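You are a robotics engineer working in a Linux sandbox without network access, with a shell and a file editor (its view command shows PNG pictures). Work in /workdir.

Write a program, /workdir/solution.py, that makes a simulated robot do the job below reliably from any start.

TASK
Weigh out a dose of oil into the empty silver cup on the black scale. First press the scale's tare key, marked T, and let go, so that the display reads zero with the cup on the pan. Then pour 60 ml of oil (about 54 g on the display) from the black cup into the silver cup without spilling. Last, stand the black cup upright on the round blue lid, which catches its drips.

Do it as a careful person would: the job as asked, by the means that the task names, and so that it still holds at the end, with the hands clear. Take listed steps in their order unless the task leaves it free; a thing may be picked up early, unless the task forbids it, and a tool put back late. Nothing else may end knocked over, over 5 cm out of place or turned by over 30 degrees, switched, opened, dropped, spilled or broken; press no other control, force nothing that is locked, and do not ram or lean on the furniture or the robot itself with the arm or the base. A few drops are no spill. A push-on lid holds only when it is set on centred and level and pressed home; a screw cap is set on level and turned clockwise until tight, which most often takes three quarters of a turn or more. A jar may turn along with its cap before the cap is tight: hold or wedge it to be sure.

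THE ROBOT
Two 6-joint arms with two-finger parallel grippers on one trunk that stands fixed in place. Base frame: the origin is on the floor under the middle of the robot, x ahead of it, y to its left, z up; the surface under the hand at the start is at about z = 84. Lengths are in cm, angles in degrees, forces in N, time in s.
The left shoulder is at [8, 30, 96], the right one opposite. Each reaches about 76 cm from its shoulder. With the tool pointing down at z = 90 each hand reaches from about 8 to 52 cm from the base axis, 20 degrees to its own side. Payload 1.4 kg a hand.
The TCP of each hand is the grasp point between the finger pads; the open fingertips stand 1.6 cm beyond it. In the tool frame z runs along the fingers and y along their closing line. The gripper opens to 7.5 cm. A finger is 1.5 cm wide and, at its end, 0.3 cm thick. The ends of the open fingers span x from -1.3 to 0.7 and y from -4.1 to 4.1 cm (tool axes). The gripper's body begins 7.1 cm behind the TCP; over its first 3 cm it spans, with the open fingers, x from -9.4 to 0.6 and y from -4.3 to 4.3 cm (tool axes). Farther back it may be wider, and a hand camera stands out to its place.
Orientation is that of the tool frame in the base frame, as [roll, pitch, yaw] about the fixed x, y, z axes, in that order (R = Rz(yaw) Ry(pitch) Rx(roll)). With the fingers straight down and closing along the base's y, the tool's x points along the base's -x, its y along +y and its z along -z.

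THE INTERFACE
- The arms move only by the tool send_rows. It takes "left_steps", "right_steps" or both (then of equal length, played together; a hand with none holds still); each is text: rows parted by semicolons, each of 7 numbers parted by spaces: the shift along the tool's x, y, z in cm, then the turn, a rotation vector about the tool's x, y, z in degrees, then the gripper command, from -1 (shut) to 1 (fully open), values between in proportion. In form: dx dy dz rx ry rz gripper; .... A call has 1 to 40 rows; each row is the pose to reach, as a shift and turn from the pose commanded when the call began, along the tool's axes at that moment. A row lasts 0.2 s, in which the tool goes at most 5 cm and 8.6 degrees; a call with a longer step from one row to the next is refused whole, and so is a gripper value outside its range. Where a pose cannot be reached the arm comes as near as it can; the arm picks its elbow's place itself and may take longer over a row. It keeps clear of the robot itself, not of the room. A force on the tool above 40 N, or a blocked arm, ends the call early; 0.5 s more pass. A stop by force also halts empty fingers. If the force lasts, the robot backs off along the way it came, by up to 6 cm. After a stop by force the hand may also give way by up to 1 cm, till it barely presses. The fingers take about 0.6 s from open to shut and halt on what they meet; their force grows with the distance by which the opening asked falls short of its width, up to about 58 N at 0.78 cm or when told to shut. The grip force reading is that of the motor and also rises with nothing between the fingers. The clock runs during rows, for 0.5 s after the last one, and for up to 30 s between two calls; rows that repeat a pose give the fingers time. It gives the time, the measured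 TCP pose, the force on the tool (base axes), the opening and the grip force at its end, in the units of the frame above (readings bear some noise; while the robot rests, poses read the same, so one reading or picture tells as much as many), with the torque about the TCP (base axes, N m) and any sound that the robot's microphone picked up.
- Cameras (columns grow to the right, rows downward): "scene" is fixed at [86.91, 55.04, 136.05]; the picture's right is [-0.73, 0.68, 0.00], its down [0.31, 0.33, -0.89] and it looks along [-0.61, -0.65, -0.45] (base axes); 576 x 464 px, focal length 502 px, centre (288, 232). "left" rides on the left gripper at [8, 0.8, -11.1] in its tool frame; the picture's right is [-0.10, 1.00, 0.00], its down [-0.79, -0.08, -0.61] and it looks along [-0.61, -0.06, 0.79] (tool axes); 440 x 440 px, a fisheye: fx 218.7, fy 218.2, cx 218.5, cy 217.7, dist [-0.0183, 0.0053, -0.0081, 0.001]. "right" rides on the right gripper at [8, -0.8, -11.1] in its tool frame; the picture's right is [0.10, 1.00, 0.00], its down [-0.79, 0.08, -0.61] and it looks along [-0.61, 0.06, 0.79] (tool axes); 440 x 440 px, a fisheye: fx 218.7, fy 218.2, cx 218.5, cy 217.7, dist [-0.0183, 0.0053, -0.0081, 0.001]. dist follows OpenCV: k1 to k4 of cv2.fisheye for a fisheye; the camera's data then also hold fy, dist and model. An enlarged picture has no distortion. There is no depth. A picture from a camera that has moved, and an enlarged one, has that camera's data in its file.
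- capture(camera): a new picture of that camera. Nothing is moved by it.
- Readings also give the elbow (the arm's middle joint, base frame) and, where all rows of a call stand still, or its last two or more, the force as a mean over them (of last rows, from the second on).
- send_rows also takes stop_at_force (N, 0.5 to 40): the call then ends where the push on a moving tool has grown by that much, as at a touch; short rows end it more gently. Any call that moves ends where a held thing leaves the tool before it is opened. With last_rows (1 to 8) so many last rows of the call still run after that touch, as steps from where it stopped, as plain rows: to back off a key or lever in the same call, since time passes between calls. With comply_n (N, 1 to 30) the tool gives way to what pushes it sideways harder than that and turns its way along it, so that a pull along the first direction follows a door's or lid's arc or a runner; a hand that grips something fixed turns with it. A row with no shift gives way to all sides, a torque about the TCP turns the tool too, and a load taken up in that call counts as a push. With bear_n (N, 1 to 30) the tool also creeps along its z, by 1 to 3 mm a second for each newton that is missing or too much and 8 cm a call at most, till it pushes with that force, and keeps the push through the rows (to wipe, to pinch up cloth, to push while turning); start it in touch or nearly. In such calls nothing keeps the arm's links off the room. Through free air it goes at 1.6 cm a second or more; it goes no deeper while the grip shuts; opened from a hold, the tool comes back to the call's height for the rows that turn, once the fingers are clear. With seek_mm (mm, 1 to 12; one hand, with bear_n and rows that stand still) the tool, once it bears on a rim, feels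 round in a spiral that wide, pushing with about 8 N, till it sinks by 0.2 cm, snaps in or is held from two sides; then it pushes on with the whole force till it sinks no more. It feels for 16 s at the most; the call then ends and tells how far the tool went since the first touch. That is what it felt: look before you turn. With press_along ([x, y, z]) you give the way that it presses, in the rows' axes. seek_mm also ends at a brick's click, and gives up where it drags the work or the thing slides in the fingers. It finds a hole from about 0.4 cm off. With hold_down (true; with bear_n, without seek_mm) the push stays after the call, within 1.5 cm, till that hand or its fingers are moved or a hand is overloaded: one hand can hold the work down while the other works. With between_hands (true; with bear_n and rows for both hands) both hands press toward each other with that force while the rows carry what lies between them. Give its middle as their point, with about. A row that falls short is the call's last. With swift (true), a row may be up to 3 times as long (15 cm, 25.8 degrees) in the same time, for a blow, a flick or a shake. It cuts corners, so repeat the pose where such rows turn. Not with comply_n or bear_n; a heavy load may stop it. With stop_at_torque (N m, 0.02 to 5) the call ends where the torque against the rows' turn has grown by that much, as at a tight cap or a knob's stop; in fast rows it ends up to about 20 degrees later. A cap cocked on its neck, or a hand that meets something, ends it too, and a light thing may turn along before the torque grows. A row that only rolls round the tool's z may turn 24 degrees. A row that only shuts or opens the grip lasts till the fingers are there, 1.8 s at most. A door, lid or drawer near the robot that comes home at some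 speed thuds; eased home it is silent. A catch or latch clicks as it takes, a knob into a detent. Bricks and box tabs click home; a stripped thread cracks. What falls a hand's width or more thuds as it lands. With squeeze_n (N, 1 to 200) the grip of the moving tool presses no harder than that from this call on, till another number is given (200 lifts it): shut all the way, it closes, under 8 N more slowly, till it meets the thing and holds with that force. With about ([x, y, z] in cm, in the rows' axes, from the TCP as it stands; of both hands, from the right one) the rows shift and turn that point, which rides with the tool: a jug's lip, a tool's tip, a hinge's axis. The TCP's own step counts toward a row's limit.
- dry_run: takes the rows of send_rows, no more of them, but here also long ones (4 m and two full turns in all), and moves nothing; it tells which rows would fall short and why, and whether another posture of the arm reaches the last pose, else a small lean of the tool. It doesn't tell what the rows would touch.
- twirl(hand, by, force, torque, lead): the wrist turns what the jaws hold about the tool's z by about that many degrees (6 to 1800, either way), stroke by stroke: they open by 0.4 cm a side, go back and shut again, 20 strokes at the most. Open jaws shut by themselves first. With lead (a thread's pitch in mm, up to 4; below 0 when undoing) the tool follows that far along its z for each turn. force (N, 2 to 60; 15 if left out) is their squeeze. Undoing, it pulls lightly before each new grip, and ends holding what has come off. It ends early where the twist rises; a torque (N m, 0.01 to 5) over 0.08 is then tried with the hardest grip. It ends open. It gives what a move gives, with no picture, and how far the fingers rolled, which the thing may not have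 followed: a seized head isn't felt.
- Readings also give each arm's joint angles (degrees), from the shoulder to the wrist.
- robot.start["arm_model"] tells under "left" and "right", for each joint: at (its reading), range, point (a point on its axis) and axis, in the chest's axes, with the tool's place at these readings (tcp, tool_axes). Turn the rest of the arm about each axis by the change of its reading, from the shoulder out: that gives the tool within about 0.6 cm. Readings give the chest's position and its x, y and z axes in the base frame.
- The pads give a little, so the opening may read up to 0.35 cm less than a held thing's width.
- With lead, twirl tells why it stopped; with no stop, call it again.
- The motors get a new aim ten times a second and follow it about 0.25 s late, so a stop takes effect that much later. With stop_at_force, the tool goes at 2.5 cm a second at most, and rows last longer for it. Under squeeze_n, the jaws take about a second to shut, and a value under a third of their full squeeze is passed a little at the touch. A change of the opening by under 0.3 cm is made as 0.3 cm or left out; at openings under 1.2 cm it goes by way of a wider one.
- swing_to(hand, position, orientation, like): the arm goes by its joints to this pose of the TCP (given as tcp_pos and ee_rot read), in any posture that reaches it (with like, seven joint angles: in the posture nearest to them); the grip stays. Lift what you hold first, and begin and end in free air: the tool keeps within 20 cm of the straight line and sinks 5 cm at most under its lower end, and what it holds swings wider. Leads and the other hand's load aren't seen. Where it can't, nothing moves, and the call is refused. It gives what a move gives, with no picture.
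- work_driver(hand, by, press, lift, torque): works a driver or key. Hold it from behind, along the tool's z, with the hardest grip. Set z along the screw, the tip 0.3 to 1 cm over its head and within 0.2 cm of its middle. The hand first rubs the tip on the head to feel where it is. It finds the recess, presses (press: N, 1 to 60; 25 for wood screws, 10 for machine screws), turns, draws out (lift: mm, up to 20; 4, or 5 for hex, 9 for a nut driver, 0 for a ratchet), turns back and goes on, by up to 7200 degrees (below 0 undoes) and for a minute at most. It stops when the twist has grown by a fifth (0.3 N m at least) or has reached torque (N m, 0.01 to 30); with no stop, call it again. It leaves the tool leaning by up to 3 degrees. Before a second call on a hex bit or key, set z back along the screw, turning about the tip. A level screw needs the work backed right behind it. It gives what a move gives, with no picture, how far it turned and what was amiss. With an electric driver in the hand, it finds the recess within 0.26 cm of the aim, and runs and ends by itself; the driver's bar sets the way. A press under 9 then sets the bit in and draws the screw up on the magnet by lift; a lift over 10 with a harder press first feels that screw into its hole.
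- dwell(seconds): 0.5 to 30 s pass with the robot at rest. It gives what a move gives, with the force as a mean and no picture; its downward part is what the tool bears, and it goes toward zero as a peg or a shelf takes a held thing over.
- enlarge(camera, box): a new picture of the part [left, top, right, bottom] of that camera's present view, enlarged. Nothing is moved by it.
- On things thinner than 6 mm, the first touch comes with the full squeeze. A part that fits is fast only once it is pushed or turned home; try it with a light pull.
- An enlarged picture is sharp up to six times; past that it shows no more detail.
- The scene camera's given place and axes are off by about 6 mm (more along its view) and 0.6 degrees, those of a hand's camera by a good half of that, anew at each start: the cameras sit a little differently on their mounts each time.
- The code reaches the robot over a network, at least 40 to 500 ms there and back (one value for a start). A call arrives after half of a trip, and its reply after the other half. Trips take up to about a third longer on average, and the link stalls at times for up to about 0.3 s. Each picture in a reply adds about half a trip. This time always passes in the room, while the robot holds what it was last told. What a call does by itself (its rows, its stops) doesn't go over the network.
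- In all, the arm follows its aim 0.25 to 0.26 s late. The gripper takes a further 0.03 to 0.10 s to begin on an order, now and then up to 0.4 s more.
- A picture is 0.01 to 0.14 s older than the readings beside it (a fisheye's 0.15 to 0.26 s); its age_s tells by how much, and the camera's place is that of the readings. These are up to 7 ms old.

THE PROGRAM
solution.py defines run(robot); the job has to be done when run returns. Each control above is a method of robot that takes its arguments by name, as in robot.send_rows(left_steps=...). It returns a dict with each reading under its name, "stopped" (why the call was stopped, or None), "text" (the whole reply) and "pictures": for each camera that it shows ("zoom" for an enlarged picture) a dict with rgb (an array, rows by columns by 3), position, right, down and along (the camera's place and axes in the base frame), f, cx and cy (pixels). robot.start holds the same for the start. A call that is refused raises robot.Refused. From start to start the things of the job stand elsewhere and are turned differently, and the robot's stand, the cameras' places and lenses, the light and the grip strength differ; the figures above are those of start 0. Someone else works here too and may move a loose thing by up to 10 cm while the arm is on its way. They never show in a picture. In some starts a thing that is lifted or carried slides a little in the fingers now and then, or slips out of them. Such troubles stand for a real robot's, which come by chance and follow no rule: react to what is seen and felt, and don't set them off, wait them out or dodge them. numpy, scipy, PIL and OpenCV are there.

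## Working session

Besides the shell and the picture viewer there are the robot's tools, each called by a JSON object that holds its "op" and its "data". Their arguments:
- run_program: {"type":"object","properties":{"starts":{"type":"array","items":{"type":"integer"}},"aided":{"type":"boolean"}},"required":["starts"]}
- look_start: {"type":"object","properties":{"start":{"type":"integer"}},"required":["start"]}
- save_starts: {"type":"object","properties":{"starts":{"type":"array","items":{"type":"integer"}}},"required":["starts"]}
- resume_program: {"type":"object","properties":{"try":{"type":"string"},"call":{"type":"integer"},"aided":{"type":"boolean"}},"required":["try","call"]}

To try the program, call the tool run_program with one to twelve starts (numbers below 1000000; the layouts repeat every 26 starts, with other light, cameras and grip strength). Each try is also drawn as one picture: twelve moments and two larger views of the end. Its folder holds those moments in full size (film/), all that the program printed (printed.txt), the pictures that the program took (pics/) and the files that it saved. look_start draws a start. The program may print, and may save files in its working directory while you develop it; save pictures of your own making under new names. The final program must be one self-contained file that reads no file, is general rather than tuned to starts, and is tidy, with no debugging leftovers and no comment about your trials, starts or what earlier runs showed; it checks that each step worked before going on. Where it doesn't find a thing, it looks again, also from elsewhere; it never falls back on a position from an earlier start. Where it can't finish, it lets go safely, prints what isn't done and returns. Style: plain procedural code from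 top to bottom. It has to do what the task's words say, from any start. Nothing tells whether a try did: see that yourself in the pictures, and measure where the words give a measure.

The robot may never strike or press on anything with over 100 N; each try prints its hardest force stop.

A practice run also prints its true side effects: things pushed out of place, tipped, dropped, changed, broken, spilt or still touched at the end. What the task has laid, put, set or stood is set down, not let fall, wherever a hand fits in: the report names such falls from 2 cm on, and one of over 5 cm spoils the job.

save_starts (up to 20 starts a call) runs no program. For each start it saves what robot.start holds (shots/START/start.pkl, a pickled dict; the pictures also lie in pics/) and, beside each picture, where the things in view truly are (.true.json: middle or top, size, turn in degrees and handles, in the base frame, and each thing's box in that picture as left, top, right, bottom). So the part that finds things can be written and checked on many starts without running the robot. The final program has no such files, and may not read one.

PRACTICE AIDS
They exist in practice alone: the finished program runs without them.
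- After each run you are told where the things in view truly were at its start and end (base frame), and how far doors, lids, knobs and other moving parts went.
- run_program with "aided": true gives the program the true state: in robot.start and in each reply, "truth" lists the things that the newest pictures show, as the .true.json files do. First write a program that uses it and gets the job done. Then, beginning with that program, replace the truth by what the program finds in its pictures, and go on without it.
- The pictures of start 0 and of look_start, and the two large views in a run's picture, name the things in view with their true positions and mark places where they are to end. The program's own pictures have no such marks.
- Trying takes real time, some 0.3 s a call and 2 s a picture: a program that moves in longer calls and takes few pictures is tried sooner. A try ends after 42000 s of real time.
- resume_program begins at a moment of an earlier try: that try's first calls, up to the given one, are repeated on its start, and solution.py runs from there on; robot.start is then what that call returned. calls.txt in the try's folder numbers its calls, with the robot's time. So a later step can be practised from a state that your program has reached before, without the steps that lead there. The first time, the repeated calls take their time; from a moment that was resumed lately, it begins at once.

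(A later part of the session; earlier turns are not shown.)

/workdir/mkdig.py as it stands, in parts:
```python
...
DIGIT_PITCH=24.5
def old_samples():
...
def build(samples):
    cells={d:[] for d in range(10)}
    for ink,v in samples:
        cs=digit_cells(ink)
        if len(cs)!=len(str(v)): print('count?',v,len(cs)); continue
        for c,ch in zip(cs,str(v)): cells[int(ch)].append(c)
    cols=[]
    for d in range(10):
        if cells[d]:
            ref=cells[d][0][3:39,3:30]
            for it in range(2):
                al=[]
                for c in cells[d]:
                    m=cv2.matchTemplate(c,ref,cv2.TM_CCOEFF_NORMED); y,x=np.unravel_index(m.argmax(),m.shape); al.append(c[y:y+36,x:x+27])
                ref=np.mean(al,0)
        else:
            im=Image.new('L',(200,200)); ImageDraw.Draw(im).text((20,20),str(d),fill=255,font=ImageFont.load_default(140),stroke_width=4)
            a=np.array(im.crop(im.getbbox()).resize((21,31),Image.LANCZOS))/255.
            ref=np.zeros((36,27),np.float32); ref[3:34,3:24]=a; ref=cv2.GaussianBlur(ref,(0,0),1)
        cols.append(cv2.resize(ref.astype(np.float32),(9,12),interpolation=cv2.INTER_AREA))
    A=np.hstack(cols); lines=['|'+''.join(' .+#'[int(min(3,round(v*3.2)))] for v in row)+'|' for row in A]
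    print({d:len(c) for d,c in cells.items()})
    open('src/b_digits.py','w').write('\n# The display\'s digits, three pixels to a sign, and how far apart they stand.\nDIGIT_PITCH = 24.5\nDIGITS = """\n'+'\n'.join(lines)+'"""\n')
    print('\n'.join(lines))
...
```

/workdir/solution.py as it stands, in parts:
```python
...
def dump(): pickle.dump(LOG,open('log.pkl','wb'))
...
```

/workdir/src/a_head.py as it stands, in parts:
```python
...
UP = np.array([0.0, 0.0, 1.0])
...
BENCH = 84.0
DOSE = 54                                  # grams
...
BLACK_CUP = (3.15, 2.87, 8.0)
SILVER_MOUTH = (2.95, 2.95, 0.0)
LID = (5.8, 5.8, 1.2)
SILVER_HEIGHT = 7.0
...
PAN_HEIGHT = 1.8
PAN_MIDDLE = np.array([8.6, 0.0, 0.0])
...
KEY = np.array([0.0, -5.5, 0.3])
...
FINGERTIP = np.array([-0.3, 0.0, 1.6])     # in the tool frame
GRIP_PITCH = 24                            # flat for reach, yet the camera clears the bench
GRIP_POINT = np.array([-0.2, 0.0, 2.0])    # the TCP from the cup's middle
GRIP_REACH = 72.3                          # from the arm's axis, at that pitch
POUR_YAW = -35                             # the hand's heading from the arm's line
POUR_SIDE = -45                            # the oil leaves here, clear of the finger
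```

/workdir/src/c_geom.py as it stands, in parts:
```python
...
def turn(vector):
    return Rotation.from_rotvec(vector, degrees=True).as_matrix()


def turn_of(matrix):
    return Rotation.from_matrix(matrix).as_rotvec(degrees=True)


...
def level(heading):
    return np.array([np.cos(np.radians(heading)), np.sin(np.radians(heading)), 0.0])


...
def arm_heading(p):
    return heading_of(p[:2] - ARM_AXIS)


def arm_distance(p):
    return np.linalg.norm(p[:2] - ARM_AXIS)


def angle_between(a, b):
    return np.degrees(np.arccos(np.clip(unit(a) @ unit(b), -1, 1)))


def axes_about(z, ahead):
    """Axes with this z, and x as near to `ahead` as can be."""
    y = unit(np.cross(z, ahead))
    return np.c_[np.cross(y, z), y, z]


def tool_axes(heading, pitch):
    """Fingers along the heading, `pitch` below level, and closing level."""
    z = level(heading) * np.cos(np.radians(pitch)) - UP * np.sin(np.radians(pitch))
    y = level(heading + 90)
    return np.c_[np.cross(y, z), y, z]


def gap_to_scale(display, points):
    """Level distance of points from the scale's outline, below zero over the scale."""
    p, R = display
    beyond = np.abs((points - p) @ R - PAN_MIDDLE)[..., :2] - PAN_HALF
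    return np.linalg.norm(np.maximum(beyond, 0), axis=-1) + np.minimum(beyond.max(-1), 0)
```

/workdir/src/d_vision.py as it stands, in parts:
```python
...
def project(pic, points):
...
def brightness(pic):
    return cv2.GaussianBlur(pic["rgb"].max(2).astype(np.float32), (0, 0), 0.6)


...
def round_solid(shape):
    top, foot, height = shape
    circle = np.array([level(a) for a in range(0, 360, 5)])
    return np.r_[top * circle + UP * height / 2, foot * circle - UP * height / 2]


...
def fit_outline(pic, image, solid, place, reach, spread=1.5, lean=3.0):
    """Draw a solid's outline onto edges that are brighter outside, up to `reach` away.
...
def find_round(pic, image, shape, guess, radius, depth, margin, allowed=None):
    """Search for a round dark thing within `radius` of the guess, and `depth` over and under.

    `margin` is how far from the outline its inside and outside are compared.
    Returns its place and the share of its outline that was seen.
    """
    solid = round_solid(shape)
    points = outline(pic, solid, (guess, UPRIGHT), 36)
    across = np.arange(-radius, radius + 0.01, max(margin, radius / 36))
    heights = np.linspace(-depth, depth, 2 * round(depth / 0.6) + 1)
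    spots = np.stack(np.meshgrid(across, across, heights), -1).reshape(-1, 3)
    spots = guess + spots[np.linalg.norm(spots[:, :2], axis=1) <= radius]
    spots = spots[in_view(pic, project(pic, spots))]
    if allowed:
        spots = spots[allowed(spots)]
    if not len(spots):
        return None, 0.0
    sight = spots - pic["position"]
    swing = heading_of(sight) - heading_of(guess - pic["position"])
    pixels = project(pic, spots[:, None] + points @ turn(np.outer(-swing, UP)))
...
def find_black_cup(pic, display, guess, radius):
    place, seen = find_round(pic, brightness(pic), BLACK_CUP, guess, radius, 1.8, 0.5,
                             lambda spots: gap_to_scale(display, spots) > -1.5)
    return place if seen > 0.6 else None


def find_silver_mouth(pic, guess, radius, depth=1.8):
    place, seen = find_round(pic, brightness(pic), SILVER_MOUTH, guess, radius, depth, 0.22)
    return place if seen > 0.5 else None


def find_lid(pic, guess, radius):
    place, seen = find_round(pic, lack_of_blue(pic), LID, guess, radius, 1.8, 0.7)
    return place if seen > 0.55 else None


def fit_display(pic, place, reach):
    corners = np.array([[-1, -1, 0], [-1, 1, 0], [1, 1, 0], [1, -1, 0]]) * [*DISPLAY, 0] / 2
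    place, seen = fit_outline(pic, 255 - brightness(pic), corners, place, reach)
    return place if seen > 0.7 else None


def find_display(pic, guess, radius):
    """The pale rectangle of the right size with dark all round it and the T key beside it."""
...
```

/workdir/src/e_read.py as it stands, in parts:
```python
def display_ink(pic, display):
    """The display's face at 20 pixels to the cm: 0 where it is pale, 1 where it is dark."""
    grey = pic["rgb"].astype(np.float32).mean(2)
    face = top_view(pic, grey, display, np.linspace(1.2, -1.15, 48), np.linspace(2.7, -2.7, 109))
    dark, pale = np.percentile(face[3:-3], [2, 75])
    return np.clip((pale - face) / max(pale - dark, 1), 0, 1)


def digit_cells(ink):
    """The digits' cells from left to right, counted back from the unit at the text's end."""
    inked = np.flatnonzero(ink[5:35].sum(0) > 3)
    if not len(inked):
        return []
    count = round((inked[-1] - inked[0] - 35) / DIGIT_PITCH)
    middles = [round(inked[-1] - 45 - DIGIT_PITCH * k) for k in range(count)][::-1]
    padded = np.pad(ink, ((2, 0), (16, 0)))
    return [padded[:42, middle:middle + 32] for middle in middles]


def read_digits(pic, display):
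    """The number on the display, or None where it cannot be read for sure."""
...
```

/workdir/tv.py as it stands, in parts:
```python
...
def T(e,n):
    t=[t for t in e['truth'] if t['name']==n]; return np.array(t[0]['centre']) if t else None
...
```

```bash
cd /workdir && sed -i 's|return np.clip((pale - face) / max(pale - dark, 1), 0, 1)|return np.clip((pale - face) / max(pale - dark, 1), 0, 1).astype(np.float32)|' src/e_read.py && python3 mkdig.py
```

```text
{0: 11, 1: 4, 2: 2, 3: 5, 4: 3, 5: 0, 6: 0, 7: 1, 8: 0, 9: 1}
|                                                                                  ..      |
|.+#+.    .+++    ..+++.   ..+##+.  .  .++.  . .#####.   .+#+.  +++++.     .+#+.  +##+.    |
|+++++.   +##+   .++++++. ..##++#+. .  +++.  . .#++++.   +#+##. ++++++    .##+##. ##+#+.   |
|+. .++.  ..++.  .+.  .+. ..+. .++... .+++. .. .#.      +#+ .#+    .+.    +#. .#+ +. +#+.  |
|+. .++.   .++.  ..   .+. ..   .++..+.++++.  . +#+++.   +#++++.   .++.    +#+ .#+ +. .#+.  |
|+.  ++.   .++.  ..  .++. .. .+##. .+++.++. .. +#####.  ######.   ++.     .#####. +. +#+.  |
|#.  +#.   .++.  .. .++.  .. .+##. .++. ++. .. +#. .#+  ##. .#+  .++.     .##+##. ##+##+.  |
|#.  +#.   .++.  ...#+.   ..   .+#..++..+#+... ..  .##  ##. .##  +#.      ##. .## ++++#+.  |
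|#. .++.   .++.   .#+.    ....  +#+..######+.+ ##  .#+  +#. .#+ .+#.      ##   ##    .++   |
|#+..#+.  ..##.. ..#+.... ..#+..+#+.....+#+..+ +#+.+#+  +#+.+#+ .#+.      +#+.+#+ +..+#.   |
|+####.   ######..+#####+. .+####+. .   +#+..+ .+###+    +###+  .#+.      .+###+. +###+.   |
| .++.    ....... .+++++..   .++..      ...      ...      ...   .+.         ...   .++.     |
```

```bash
cd /workdir && cat > t1.py <<'E'
from mkdig import *
S=old_samples(); ims=[]
for ink,v in S:
    inked=np.flatnonzero(ink[5:35].sum(0)>3); print(v,inked[0],inked[-1],np.flatnonzero(ink[:,20:60].sum(1)>2)[[0,-1]],end='; ')
    ims.append(np.pad(255*(1-ink),2))
cv2.imwrite('v/a.png',cv2.resize(np.vstack([np.hstack(ims[i:i+6]) for i in range(0,18,6)]),None,fx=2,fy=2))
E
python3 t1.py
```

```text
0 22 84 [ 0 36]; 0 22 85 [ 0 35]; 3 23 85 [ 0 36]; 10 12 98 [ 0 36]; 19 12 98 [ 0 36]; 30 10 98 [ 0 36]; 30 11 99 [ 0 36]; 0 23 85 [ 4 47]; 0 23 85 [ 4 47]; 0 23 85 [ 4 47]; 4 22 85 [ 3 47]; 11 12 98 [ 3 47]; 20 11 97 [ 4 47]; 30 11 97 [ 4 47]; 37 11 97 [ 3 47]; 42 10 97 [ 4 47]; 40 10 97 [ 4 47]; Traceback (most recent call last):
  File "/workdir/t1.py", line 6, in <module>
    cv2.imwrite('v/a.png',cv2.resize(np.vstack([np.hstack(ims[i:i+6]) for i in range(0,18,6)]),None,fx=2,fy=2))
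                                     ~~~~~~~~~^^^^^^^^^^^^^^^^^^^^^^^^^^^^^^^^^^^^^^^^^^^^^^^^
    return _nx.concatenate(arrs, 0, dtype=dtype, casting=casting)
           ~~~~~~~~~~~~~~~^^^^^^^^^^^^^^^^^^^^^^^^^^^^^^^^^^^^^^^
ValueError: all the input array dimensions except for the concatenation axis must match exactly, but along dimension 1, the array at index 0 has size 678 and the array at index 2 has size 565
```

View /workdir/v/a.png

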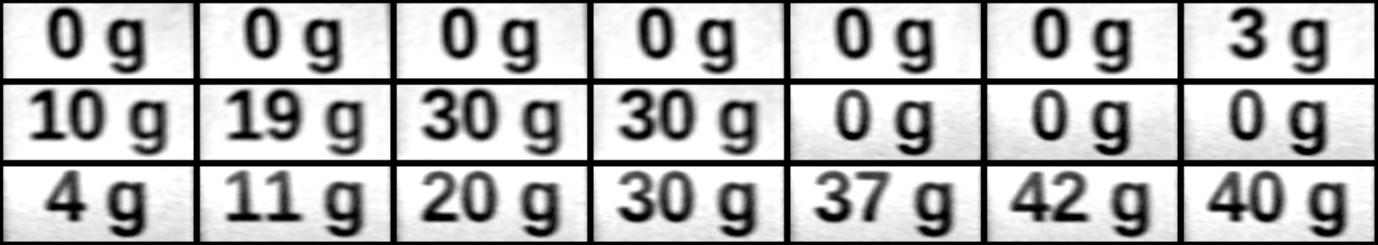

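```bash
cd /workdir && python3 - <<'E'
s=open('src/e_read.py').read()
s=s.replace('np.linspace(1.2, -1.15, 48), np.linspace(2.7, -2.7, 109)','np.linspace(1.15, -0.8, 40), np.linspace(2.7, -2.7, 109)')
s=s.replace('- 35) / DIGIT_PITCH','- 37) / DIGIT_PITCH').replace('- 45 - DIGIT_PITCH','- 52 - DIGIT_PITCH').replace('padded[:42, middle','padded[:, middle')
s=s.replace('face[3:-3]','face[3:]').replace('[2, 75]','[3, 80]')
open('src/e_read.py','w').write(s)
s=open('mkdig.py').read()
s=s.replace('24.5','25').replace('ref[3:34,3:24]=a','ref[2:33,3:24]=a')
open('mkdig.py','w').write(s)
E
python3 mkdig.py
```

```text
{0: 11, 1: 4, 2: 2, 3: 5, 4: 3, 5: 0, 6: 0, 7: 1, 8: 0, 9: 1}
|   ...       ..      ...      ....       ..    ......     ..     .....     ...      ....  |
|  .###+.   .+#+.   .+++++.   +####+     .++.  .#####+   .###+   +##++++.  +###+   .+###+. |
| .++..++. .++#+.   .+..++.  .#+..++.   .+++.  .#+....  .##++#+  ....+++  .#+.+#+  +#+.+#+.|
| .#+  ++. ...++.   ..  .++. ...  +#.   ++++.  +#..     +#...#+      ++.  +#. .#+ .+#. .++.|
| +#+  +#.    +#.       .++.     .#+.  .+.++.  +####+   +####+.     .++   .#+.+#+ .+#. .+#.|
| +#+  +#+    +#.      .++.    .+##.  .++.++.  +##+##+  ###+##.    .++.   .#####. .+#+.+##.|
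| +#+  +#+    +#.     .##.     .+##+. ++. +#.  ++. .#+  ##. .#+    .#+.   +#+++#+  .+#####.|
|.+#+  +#+    +#.    +#+.         +#+.##++###+ ++  .##  ##   ## .  +#.    ##. .##   ....+#.|
|..#+..+#.    +#.  ..#+.     .+.  +#+.+######+ +#. .#+  +#. .#+ . .##.    ##. .##   .. .++.|
|..+#++#+. ..+##++..+##++++. .##++##+    .+#+. +##+##.  .##+##. . .##.    +##+##+ ..++++#+ |
|  .+###. ..######+.#######.  +####+.     +#+.  +##+.    .+#+.    +#+.     +###+  ..+###+. |
|    ...    ......  ........   ....        .                      ...                ...   |
```

```bash
cd /workdir && cat > src/f_motion.py <<'E'


# ---------------------------------------------------------------- moving

def pose(job, hand="right"):
    angles = Rotation.from_euler("xyz", job["reading"][hand + "_ee_rot"], degrees=True)
    return np.array(job["reading"][hand + "_tcp_pos"]), angles.as_matrix()


def send(job, aims, hand="right", **options):
    """Send poses of the base frame as rows. Tells whether the touch asked for was felt."""
    p0, R0 = job["aim"][hand]
    rows = [np.r_[(p - p0) @ R0, turn_of(R0.T @ R), job["grip"][hand]] for p, R in aims]
    text = ";".join(" ".join(f"{value:.3f}" for value in row) for row in rows)
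    job["reading"] = job["robot"].send_rows(**{hand + "_steps": text}, **options)
    stopped = job["reading"]["stopped"]
    job["aim"][hand] = pose(job, hand) if stopped else aims[-1]
    if job["held"] and job["reading"]["right_gripper_width"] < 4.5:
        job["held"] = None
        raise RuntimeError("the black cup slipped out of the fingers")
    if stopped and "stop_at_force" not in options:
        raise RuntimeError(f"the {hand} arm was stopped: {stopped}")
    return bool(stopped)


def move(job, p, R, hand="right", speed=15, spin=30, **options):
    """Ease the hand to a pose. The aim moves by what the reading lacks, which undoes the sag."""
    (p0, R0), (p1, R1) = job["aim"][hand], pose(job, hand)
    shift, by = p - p1, turn_of(R0 @ R1.T @ R @ R0.T)
    seconds = max(np.linalg.norm(shift) / speed, np.linalg.norm(by) / spin)
    count = int(np.clip(np.ceil(7.5 * seconds), 1, 39))
    shares = np.minimum(np.arange(1, count + 2) / count, 1)
    aims = [(p0 + k * shift, turn(k * by) @ R0) for k in shares**2 * (3 - 2 * shares)]
    return send(job, aims, hand, **options)


def settle(job, p, R, **pace):
    move(job, p, R, **pace)
    for _ in range(2):
        p1, R1 = pose(job)
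        if np.linalg.norm(p1 - p) > 0.25 or np.linalg.norm(turn_of(R1 @ R.T)) > 1.5:
            move(job, p, R, speed=5, spin=10)


def set_fingers(job, command, **options):
    job["grip"]["right"] = command
    send(job, [job["aim"]["right"]] * 6, **options)


def park(job, hand):
    side = 1 if hand == "left" else -1
    move(job, np.array([34.0, 30.0 * side, CLEAR_HEIGHT + 4]), tool_axes(0, 80), hand, speed=22)


def rise(job):
    """Lift the right hand clear: straight up with the cup, else drawing back as it goes."""
    p, R = pose(job)
    climb = CLEAR_HEIGHT - p[2]
    if climb > 1:
        back = 0 if job["held"] else 0.7 * R[:, 2] * [1, 1, 0]
        move(job, p + climb * (UP - back), R, speed=7)


def carrying(job, place):
    """The hand's pose that brings the held cup to this place."""
    R = place[1] @ job["held"][1].T
    return place[0] - R @ job["held"][0], R


def carried(job):
    """The held cup's place, with its x toward the fingertips."""
    p, R = pose(job)
    return p + R @ job["held"][0], R @ job["held"][1]


# ---------------------------------------------------------------- looking

def look(job, hand="right"):
    """A picture from the hand at rest. The right camera also checks how the held cup sits."""
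    pic = job["robot"].capture(camera=hand)["pictures"][hand]
    if hand == "right" and job["held"]:
        follow_cup(job, pic)
    return pic


def follow_cup(job, pic):
    before = carried(job)
    fits = [fit_outline(pic, brightness(pic), round_solid(BLACK_CUP), before, reach, 1.0, lean)
            for reach, lean in ((0.5, 3.0), (2.0, 8.0))]
    (p, R), seen = max(fits, key=lambda fit: fit[1])
    slid = np.linalg.norm(p - before[0]) > 0.4 or angle_between(R[:, 2], before[1][:, 2]) > 3
    if seen > 0.55 and slid:
        note_hold(job, (p, R))


def note_hold(job, cup):
    p, R = pose(job)
    job["held"] = (cup[0] - p) @ R, R.T @ axes_about(cup[1][:, 2], R[:, 2])


def find(job, pic, name, guess, radius):
    if name == "display":
        return find_display(pic, guess, radius + 4)
    if name == "black cup":
        return find_black_cup(pic, job["display"], guess, radius)
    if name == "silver cup":
        return find_silver_mouth(pic, guess, min(radius, 13))
    return find_lid(pic, guess, radius)


def search_area(job, name):
    """Middle and radius of the area in which a thing can be."""
    if name == "silver cup":
        p, R = job["display"]
        return p + R @ (PAN_MIDDLE + UP * SILVER_HEIGHT), 9
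    height = {"display": PAN_HEIGHT, "black cup": BLACK_CUP[2] / 2, "lid": LID[2] / 2}[name]
    return np.array([*WORK_AREA, BENCH + height]), WORK_RADIUS


def survey(job, names):
    """Search the bench from one viewpoint after another till these things are found."""
    rise(job)
    for x, y, heading, pitch in VIEWPOINTS:
        if job["held"]:
            middle = np.array([x, y, CLEAR_HEIGHT])
            move(job, *carrying(job, (middle, turn(UP * heading))), speed=8, spin=20)
        else:
            move(job, np.array([x, y, CLEAR_HEIGHT + 9]), tool_axes(heading, pitch), speed=22)
        pic = look(job)
        for name in list(names):
            place = find(job, pic, name, *search_area(job, name))
            if place:
                job[name] = place
                names = [other for other in names if other != name]
            elif name == "display":
                break
        if not names:
            return
    raise RuntimeError(f"cannot find the {names[0]}")


def locate(job, name):
    """Look at a thing again. Tells how far it is from where it was thought to be."""
    pic, before = look(job), job[name][0]
    place = find(job, pic, name, before, 4) or find(job, pic, name, before, 14)
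    if not place:
        survey(job, [name])
        return np.inf
    job[name] = place
    return np.linalg.norm(place[0] - before)


def approach(job, name, pose_at, stations, **pace):
    """Near a thing station by station, looking at it from each. Start over if it has moved."""
    for _ in range(4):
        for index, station in enumerate(stations):
            settle(job, *pose_at(job, *station), **pace)
            if locate(job, name) > (2 if index else 5):
                break
        else:
            return
        rise(job)
    raise RuntimeError(f"the {name} does not stay in one place")


def watch_display(job, hand):
    """Find the display in this hand's picture and choose the part of it to enlarge."""
    pic = look(job, hand)
    place = find_display(pic, job["display"][0], 16)
    if not place:
        raise RuntimeError(f"the {hand} camera does not see the display")
    half = max(36, 5 * pic["f"] / np.linalg.norm(place[0] - pic["position"]))
    middle = np.clip(project(pic, place[0]), half, len(pic["rgb"]) - half)
    job["watch"] = hand, [int(value) for value in np.r_[middle - half, middle + half]], place


def read_display(job):
    hand, box, place = job["watch"]
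    for _ in range(3):
        zoom = job["robot"].enlarge(camera=hand, box=box)["pictures"]["zoom"]
        face = fit_display(zoom, place, 0.7)
        grams = read_digits(zoom, face) if face else None
        if grams is not None:
            return grams
    raise RuntimeError("cannot read the display")


def steady_grams(job):
    """The display's number once it has stopped changing."""
    grams = read_display(job)
    for _ in range(8):
        job["reading"] = job["robot"].dwell(seconds=1.0)
        before, grams = grams, read_display(job)
        if grams == before:
            break
    return grams
E
cat > src/g_task.py <<'E'


# ---------------------------------------------------------------- taring

def over_key(job, height):
    p, R = job["display"]
    key = p + R @ KEY
    axes = tool_axes(arm_heading(key), np.interp(arm_distance(key), [46, 62], [78, 55]))
    return key + height * R[:, 2] - axes @ FINGERTIP, axes


def tare(job):
    job["grip"]["right"] = 1
    survey(job, ["display", "silver cup", "black cup", "lid"])
    if gap_to_scale(job["display"], job["silver cup"][0]) > -2.5:
        raise RuntimeError("the silver cup is not on the pan")
    job["grip"]["right"] = -1
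    for force in (10, 18, 28):
        approach(job, "display", over_key, [(7,), (2.5,)])
        settle(job, *over_key(job, 1.5), speed=5)
        move(job, *over_key(job, -2 - force / 10), speed=3, stop_at_force=force)
        move(job, *over_key(job, 7))
        job["reading"] = job["robot"].dwell(seconds=1.0)
        watch_display(job, "right")
        if steady_grams(job) == 0:
            return
    raise RuntimeError("the display does not read zero")


# ---------------------------------------------------------------- handling the black cup

def grip_heading(job, p):
    """Along the arm, or turned so far that the camera under the hand misses the scale."""
    headings = arm_heading(p) + np.array([0, -8, 8, -16, 16, -24, 24])
    gaps = [gap_to_scale(job["display"], p - np.outer([13, 16, 19], level(h))).min() for h in headings]
    return headings[np.argmax(np.minimum(gaps, 2.5))]


def before_cup(job, back, up, pitch=GRIP_PITCH):
    p, R = job["black cup"]
    axes = axes_about(R[:, 2], level(job["heading"]))
    return p + axes @ (GRIP_POINT + [-back, 0, up]), axes @ tool_axes(0, pitch)


def pick_up_cup(job):
    job["grip"]["right"] = 1
    job["heading"] = grip_heading(job, job["black cup"][0])
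    move(job, *before_cup(job, 10, 11, 42))
    locate(job, "black cup")
    job["heading"] = grip_heading(job, job["black cup"][0])
    approach(job, "black cup", before_cup, [(10, 11, 42), (8, 3), (4, 0)])
    settle(job, *before_cup(job, 0, 0), speed=4)
    set_fingers(job, -1, squeeze_n=35)
    if abs(job["reading"]["right_gripper_width"] - 2 * BLACK_CUP[0]) > 0.7:
        set_fingers(job, 1)
        raise RuntimeError("the fingers missed the black cup")
    note_hold(job, job["black cup"])
    look(job)
    job["spot"] = carried(job)
    p, R = pose(job)
    settle(job, p + 3 * UP, R, speed=4)
    look(job)
    rise(job)
    look(job)


def set_down(job, place):
    """Lower the cup till the hand no longer follows, let go, and draw back."""
    p, R = carrying(job, place)
    settle(job, p + UP, R, speed=4)
    (aim, axes), start = job["aim"]["right"], pose(job)[0][2]
    for depth in np.arange(0.5, 6.1, 0.5):
        send(job, [(aim - UP * (depth - rest), axes) for rest in (0.25, 0)])
        height = pose(job)[0][2]
        if height < p[2] + 0.6 and depth - (start - height) > 1.5:
            break
    else:
        raise RuntimeError("the black cup does not come to rest")
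    job["black cup"], job["held"] = carried(job), None
    set_fingers(job, 1)
    rise(job)


# ---------------------------------------------------------------- pouring

def pour_pose(job, tilt, short=0.0):
    """The lip over the silver cup's middle, as low as the black cup's wall clears the rim."""
    p, R = job["silver cup"]
    axes = axes_about(job["plumb"], level(job["heading"]))
    side = level(POUR_SIDE)
    tipped = axes @ turn(np.cross(UP, side) * tilt)
    slant = np.radians(max(tilt, START_TILT))
    lip = p + axes @ (side * (0.4 - short) + UP * (1.1 + 3.5 * np.cos(slant)) / np.sin(slant))
    return carrying(job, (lip - tipped @ (side * BLACK_CUP[0] + UP * BLACK_CUP[2] / 2), tipped))


def tilt_now(job):
    return angle_between(carried(job)[1][:, 2], job["plumb"])


def tilt_to(job, tilt):
    """Check that the silver cup is still under the lip, then tilt on."""
    pic, before = look(job), job["silver cup"][0]
    place = find_silver_mouth(pic, before, 2, 1.2)
    if not place or np.linalg.norm(place[0] - before) > 2:
        raise RuntimeError("the silver cup is no longer under the lip")
    job["silver cup"] = place
    move(job, *pour_pose(job, tilt), speed=4, spin=8)


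def meter_out(job):
    """Tilt in steps that shrink as the dose nears, then tip back to stop the flow."""
    grams = read_display(job)
    while grams < DOSE - 1:
        tilt = tilt_now(job) + np.clip((DOSE - grams) / 7, 0.4, 2.5)
        if tilt > 95:
            raise RuntimeError(f"the black cup ran dry at {grams} g")
        tilt_to(job, tilt)
        grams = steady_grams(job) if grams > 15 else read_display(job)
    move(job, *pour_pose(job, START_TILT), speed=8, spin=25)


def pour(job):
    if not job["held"]:
        pick_up_cup(job)
    job["heading"], job["plumb"] = arm_heading(job["silver cup"][0]) + POUR_YAW, UP
    approach(job, "silver cup", pour_pose, [(0, 5)], speed=8, spin=20)
    job["plumb"] = job["silver cup"][1][:, 2]
    offset, heading, pitch = WATCH_POINTS[job["attempt"] % len(WATCH_POINTS)]
    try:
        move(job, job["display"][0] + offset, tool_axes(heading, pitch), "left")
        watch_display(job, "left")
        for _ in range(3):
            grams = steady_grams(job)
            if grams >= DOSE - 2:
                print(f"The display reads {grams} g.")
                return
            settle(job, *pour_pose(job, START_TILT), speed=4, spin=12)
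            meter_out(job)
        raise RuntimeError("the dose does not hold")
    finally:
        if job["held"]:
            move(job, *pour_pose(job, 0, 5), speed=6, spin=20)
        park(job, "left")


# ---------------------------------------------------------------- the lid

def over_lid(job, back, up):
    """The cup's place on the lid, a little to the near side, and more so at full reach."""
    p, R = job["lid"]
    axes = axes_about(R[:, 2], level(arm_heading(p)))
    short = np.clip(arm_distance(p) - GRIP_REACH, 0.5, 2.2)
    return p + axes @ [-max(back, short), 0, (LID[2] + BLACK_CUP[2]) / 2 + up], axes


def stand_on_lid(job):
    if not job["held"]:
        pick_up_cup(job)
    approach(job, "lid", lambda job, *station: carrying(job, over_lid(job, *station)),
             [(9, 9), (1.5, 2.5)], speed=8, spin=20)
    set_down(job, over_lid(job, 0, 0))
    locate(job, "lid")
    locate(job, "black cup")
    (cup, axes), lid = job["black cup"], job["lid"][0]
    if np.linalg.norm((cup - lid)[:2]) > LID[0] - BLACK_CUP[1] or angle_between(axes[:, 2], UP) > 15:
        raise RuntimeError("the black cup does not stand on the lid")


# ---------------------------------------------------------------- the job

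def carry_out(job, step):
    """Try a step up to four times, each from a clear height."""
    for attempt in range(4):
        job["attempt"] = attempt
        try:
            if attempt:
                rise(job)
            step(job)
            return True
        except (RuntimeError, job["robot"].Refused) as trouble:
            print(f"{step.__name__}: {trouble}")
    return False


def raise_hands(job):
    park(job, "right")
    park(job, "left")


def put_cup_back(job):
    if job["held"]:
        settle(job, *carrying(job, (job["spot"][0] + 10 * UP, job["spot"][1])), speed=8, spin=20)
        set_down(job, job["spot"])
    rise(job)


def run(robot):
    job = {"robot": robot, "reading": robot.start, "held": None, "grip": {"left": 1, "right": 1}}
    job["aim"] = {hand: pose(job, hand) for hand in ("left", "right")}
    steps = [(raise_hands, "raising the hands"),
             (tare, "taring the scale"),
             (pour, f"pouring {DOSE} g of oil"),
             (stand_on_lid, "standing the black cup on the lid")]
    for index, (step, _) in enumerate(steps):
        if not carry_out(job, step):
            carry_out(job, put_cup_back)
            print("Not done:", ", ".join(words for _, words in steps[index:]))
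            return
    print("Done.")
E
python3 - <<'E'
s=open('/workdir/src/a_head.py').read()
s+='''START_TILT = 25                            # no oil runs yet

# Where the hands look from.
CLEAR_HEIGHT = 102.0
WORK_AREA, WORK_RADIUS = (48.0, 0.0), 30.0
VIEWPOINTS = [(37, -14, 20, 66), (42, -2, 35, 55), (30, -20, 35, 80), (42, -24, 5, 66)]
WATCH_POINTS = [((-4, 28, 19), -80, 55), ((-9, 25, 21), -68, 60)]
'''
open('/workdir/src/a_head.py','w').write(s)
s=open('/workdir/src/d_vision.py').read()
s=s.replace('guess, radius, 1.8, 0.5','guess, radius, 3.0, 0.5').replace('guess, radius, 1.8, 0.7','guess, radius, 3.0, 0.7').replace('radius, depth=1.8','radius, depth=2.4')
open('/workdir/src/d_vision.py','w').write(s)
E
cat > devfoot.py <<'E'


# ======== development tracing
import pickle as _pickle, sys as _sys, traceback as _tb, time as _time
_T=open('trace.txt','w'); _LOG=[]; _J={}; _INK=[]; _TRUTH={}
def _t(*a):
    r=_J['job']['reading'] if _J else {'t':0}
    print('%6.1f'%r['t'],*a,file=_T,flush=True)
def _r(v,n=1): return ' '.join(('%.'+str(n)+'f')%x for x in np.ravel(v))
def _caller():
    f=_sys._getframe(2); n=[]
    while f and f.f_code.co_name not in('carry_out','run','_run'):
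        if not f.f_code.co_name.startswith('_'): n.append(f.f_code.co_name)
        f=f.f_back
    return '<'.join(n[:3])
class _Proxy:
    def __init__(s,r): s.r=r; s.start=r.start; s.Refused=r.Refused
    def __getattr__(s,n):
        f=getattr(s.r,n)
        def _g(**k):
            r=f(**k)
            for t in r.get('truth') or []: _TRUTH[t['name']]=t
            if n in('capture','enlarge'):
                pic=r['pictures']['zoom' if n=='enlarge' else k['camera']]
                _LOG.append(dict(name='%d'%len(_LOG),who=_caller(),pic={a:b for a,b in pic.items()},truth=r.get('truth'),held=_J['job']['held'],read={a:b for a,b in _J['job']['reading'].items() if a not in('pictures','truth','text')}))
                if n=='capture': _t('  pic',len(_LOG)-1,k['camera'],_caller())
            if r.get('stopped'): _t('  STOP',r['stopped'][:150])
            if n=='send_rows' and any(w in r['text'].lower() for w in('sound','heard','thud','short')): _t('  TEXT',[l for l in r['text'].split('\n') if any(w in l.lower() for w in('sound','heard','thud','short'))])
            return r
        return _g
def _wrap(name,after):
    f=globals()[name]
    def _w(*a,**k):
        if a and isinstance(a[0],dict) and 'robot' in a[0]: _J['job']=a[0]
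        r=f(*a,**k); after(r,*a,**k); return r
    _w.__name__=name; globals()[name]=_w
def _after_move(r,job,p,R,hand='right',**k):
    q,Q=pose(job,hand); d=job['reading']
    _t('move',hand[0],_r(p),'| err',_r(q-p,2),'|',_r(turn_of(Q@R.T)),'| sag',_r(q-job['aim'][hand][0]),'| F',_r(d[hand+'_contact_force'],0),'| w',d['right_gripper_width'],_caller())
def _after_send(r,job,aims,hand='right',**k):
    if _sys._getframe(2).f_code.co_name!='move':
        q,Q=pose(job,hand); c=_TRUTH.get('drip cup')
        _t('send',_r(q,2),'| sag',_r(q-job['aim'][hand][0]),'|',_r(turn_of(Q@job['aim'][hand][1].T)),'| F',_r(job['reading'][hand+'_contact_force'],0),'| w',job['reading']['right_gripper_width'],c and (c['foot_top_z'],c['tilt']),_caller())
def _after_round(r,pic,image,shape,guess,radius,*a,**k):
    _t('  find',{BLACK_CUP:'cup',LID:'lid',SILVER_MOUTH:'mouth'}[shape],'r',radius,'seen %.2f'%r[1],*(() if r[0] is None else (_r(r[0][0]),'| d',_r(r[0][0]-guess),'| lean',_r(turn_of(r[0][1])))))
def _after_display(r,pic,guess,radius): _t('  find display',None if r is None else _r(r[0])+' | '+_r(turn_of(r[1])))
def _after_digits(r,pic,face):
    ink=display_ink(pic,face); _INK.append((ink,r,len(_LOG)-1))
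    shades=np.float32([[" .+#".index(c) for c in line[1:-1]] for line in DIGITS.split("\n")[1:]])
    pats=[cv2.resize(part,None,fx=3,fy=3) for part in np.hsplit(shades,10)]
    sc=[np.sort([cv2.matchTemplate(c,p,cv2.TM_CCOEFF_NORMED).max() for p in pats])[::-1][:2] for c in digit_cells(ink)]
    job=_J['job']
    _t('  GRAMS',r,'pic',len(_LOG)-1,_r(sc,2),'tilt %.1f'%tilt_now(job) if job['held'] and 'plumb' in job else '')
def _after_fit(r,pic,image,solid,place,reach,*a,**k):
    if 'follow_cup' in _caller():
        _t('  follow',reach,'seen %.2f'%r[1],'d',_r((r[0][0]-place[0])@place[1],2),'|',_r(turn_of(place[1].T@r[0][1])))
def _after_hold(r,job,cup): _t('  HOLD',_r(-job['held'][0]@job['held'][1],2),'|',_r(turn_of(job['held'][1]@tool_axes(0,GRIP_PITCH))))
_wrap('pose',lambda *a,**k:None)
for _n,_f in dict(move=_after_move,send=_after_send,find_round=_after_round,find_display=_after_display,read_digits=_after_digits,fit_outline=_after_fit,note_hold=_after_hold).items(): _wrap(_n,_f)
_print=print
def print(*a,**k):
    _print(*a,**k)
    if 'file' not in k: _t('PRINT',*a)
_run=run
def run(robot):
    try: _run(_Proxy(robot))
    except Exception: print(_tb.format_exc())
    finally:
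        _pickle.dump(_LOG,open('log.pkl','wb')); _pickle.dump(_INK,open('ink.pkl','wb'))
E
cat > build.sh <<'E'
#!/bin/bash
cd /workdir
cat src/a_head.py src/b_digits.py src/c_geom.py src/d_vision.py src/e_read.py src/f_motion.py src/g_task.py > clean.py
if [ "$1" = dev ]; then cat clean.py devfoot.py > solution.py; else cp clean.py solution.py; fi
python3 -c "import ast;ast.parse(open('solution.py').read())" && wc -l solution.py
E
chmod +x build.sh && ./build.sh dev && python3 tv.py | head -12
```

```text
815 solution.pyTraceback (most recent call last):
  File "/workdir/tv.py", line 17, in <module>
    if n=='survey': o.append('cup '+show(find_black_cup(pic,D,np.array([45,0,88.]),26),cup)+find_round.info)
                                         ~~~~~~~~~~~~~~^^^^^^^^^^^^^^^^^^^^^^^^^^^^^^^
  File "<string>", line 238, in find_black_cup
  File "/workdir/tv.py", line 7, in find_round
    t=time.time(); r=_fr(*a,**k); find_round.info='seen %.2f %.1fs'%(r[1],time.time()-t); return r
                     ~~~^^^^^^^^
  File "<string>", line 225, in find_round
  File "<string>", line 123, in sample
cv2.error: OpenCV(4.12.0) /io/opencv/modules/imgproc/src/imgwarp.cpp:1713: error: (-215:Assertion failed) dst.cols < SHRT_MAX && dst.rows < SHRT_MAX && src.cols < SHRT_MAX && src.rows < SHRT_MAX in function 'remap'
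```

```bash
cd /workdir && python3 - <<'E'
s=open('/workdir/src/d_vision.py').read()
s=s.replace('''    heights = np.linspace(-depth, depth, 2 * round(depth / 0.6) + 1)
    spots = np.stack(np.meshgrid(across, across, heights), -1).reshape(-1, 3)
''','''    spots = np.stack(np.meshgrid(across, across, np.linspace(-depth, depth, 7)), -1).reshape(-1, 3)
''')
open('/workdir/src/d_vision.py','w').write(s)
E
./build.sh dev && python3 tv.py | grep -E "survey|None|lidB|pre25"
```

```text
814 solution.py
7 survey disp [1.6 0.6 0.3] [-1. -2.  2.] | cup [ 0.9  0.4 -0.4] [-1. -2.  0.]seen 1.00 0.3s | sil [0.8 0.9 1.2] [-2.  2.  0.]seen 1.00 0.3s | lid [ 2.   2.2 -0.4] [-2. -2.  0.]seen 0.90 0.3s
7 pre25 sil [0.4 0.4 1.1] [-2. -1.  0.]seen 0.87 0.1s
7 lidB lid [0.6 1.2 1.4] [-1. -3.  0.]seen 1.00 0.0s
13 survey disp [-2.3 -2.2 -1.6] [ 0.  1. -2.] | cup [-1.9 -1.6 -0.3] [-2.  5. -0.]seen 0.93 0.3s | sil [-1.4 -2.5 -2.3] [-1.  4. -0.]seen 1.00 0.3s | lid [-1.6 -2.8 -2.9] [-4.  6.  0.]seen 1.00 0.3s
13 pre25 sil [-0.9 -0.7 -1.4] [ 1.  6. -0.]seen 1.00 0.1s
13 lidB lid [-0.3 -0.8 -2.4] [-1.  6. -0.]seen 0.84 0.0s
20 survey disp [ 0.2 -0.1 -1. ] [ 0. -0. -1.] | cup [-0.  -0.  -0.6] [ 1.  0. -0.]seen 0.99 0.2s | sil [ 0.2 -0.2 -0.7] [1. 2. 0.]seen 1.00 0.3s | lid [ 0.8  0.5 -1.2] [-1.  1. -0.]seen 0.73 0.3s
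20 pre25 sil [-0.4 -0.3  0.2] [1. 2. 0.]seen 0.89 0.1s
20 lidB lid [ 0.4 -0.3  0.1] [1. 1. 0.]seen 0.94 0.0s
29 survey disp [ 2.5  1.3 -0.4] [ 0. -2.  0.] | cup [1.4 1.1 0.5] [ 0. -2.  0.]seen 0.99 0.2s | sil [1.4 1.3 1.3] [ 1. -1. -0.]seen 1.00 0.3s | lid [1.4 1.8 2. ] [-0. -1. -0.]seen 1.00 0.3s
29 pre25 sil [-0.   0.2  1.6] [ 1. -1.  0.]seen 0.85 0.1s
29 lidB lid [0.5 0.6 1.9] [ 1. -3. -0.]seen 0.99 0.0s
```

{"op": "run_program", "data": {"starts": [0], "aided": true}}

```text
start 0: the program ran to its end; ended at 126 s after 90 calls; force stops 0; side effects: none; picture: runs/008_start0/film.png
truly, at the start (base frame, cm): kitchen scale tare button middle [39.4, -17.5, 85.9], slid to -0.0 (shut 0.0, open 0.2); drip cup middle [41.8, 2.6, 88.0], turned -139.0 degrees; oil cup middle [49.8, -12.0, 89.3], turned 0.0 degrees; grease tub lid middle [55.0, 9.0, 84.6], turned 0.0 degrees; drill chart middle [39.0, 20.0, 84.0], its own corners [[32.2, 9.1, 84.0], [46.9, 9.9, 84.0], [45.8, 30.9, 84.0], [31.1, 30.1, 84.0]], 100% lying open; route card pasted on hardboard middle [55.0, -36.0, 84.2], turned -86.0 degrees; counting scale middle [48.0, -12.0, 84.9], turned -90.0 degrees; clutch tester lever middle [61.0, 18.6, 95.4], turned to -0.0 degrees (shut 0.0, open 70.0); route card pasted on hardboard middle [55.0, -52.0, 84.2], turned -86.0 degrees; rubber stamp middle [70.0, -36.0, 87.9], turned -90.0 degrees; test report middle [39.5, -63.0, 84.0], its own corners [[31.7, -73.2, 84.0], [46.5, -73.8, 84.0], [47.3, -52.8, 84.0], [32.5, -52.2, 84.0]], 100% lying open; flange nut middle [73.2, -18.0, 85.2], turned -79.0 degrees; ink pad middle [72.0, -50.0, 84.7], turned -90.0 degrees; flange nut middle [73.2, -12.0, 85.2], turned -87.0 degrees; nut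 tray middle [76.0, -12.0, 86.0], turned -90.0 degrees; flange nut middle [78.8, -18.0, 85.2], turned -78.0 degrees
truly, at the end (base frame, cm): kitchen scale tare button middle [39.4, -17.5, 85.9], slid to -0.0 (shut 0.0, open 0.2); drip cup middle [42.3, 2.8, 88.0], turned -140.0 degrees; oil cup middle [49.8, -12.0, 89.3], turned 0.0 degrees; grease tub lid middle [55.0, 9.0, 84.6], turned 0.0 degrees; counting scale middle [48.0, -12.0, 84.9], turned -90.0 degrees; drill chart middle [39.0, 20.0, 84.0], its own corners [[32.2, 9.1, 84.0], [46.9, 9.9, 84.0], [45.8, 30.9, 84.0], [31.1, 30.1, 84.0]], 100% lying open; clutch tester lever middle [61.0, 18.6, 95.4], turned to -0.0 degrees (shut 0.0, open 70.0); flange nut middle [73.2, -6.0, 85.2], turned -70.0 degrees; flange nut middle [73.2, -12.0, 85.2], turned -87.0 degrees; route card pasted on hardboard middle [55.0, -36.0, 84.2], turned -86.0 degrees; flange nut middle [73.2, -18.0, 85.2], turned -79.0 degrees; nut tray middle [76.0, -12.0, 86.0], turned -90.0 degrees; flange nut middle [78.8, -6.0, 85.2], turned -110.0 degrees
truly, parts that move: kitchen scale tare button slides from 0 (shut) to 2 (open) mm: -0 at the start, -0 to 0.6 on the way, -0 at the end; clutch tester lever turns from 0 (shut) to 70 (open) degrees: -0 at the start, -0 to -0 on the way, -0 at the end; inspection bench middle drawer slides from 0 (shut) to 380 (open) mm: 0 at the start, 0 to 0 on the way, 0 at the end; inspection bench right drawer slides from 0 (shut) to 380 (open) mm: 0 at the start, 0 to 0 on the way, 0 at the end
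pour: cannot read the display
pour: cannot read the display
pour: cannot read the display
pour: cannot read the display
Not done: pouring 54 g of oil, standing the black cup on the lid
```

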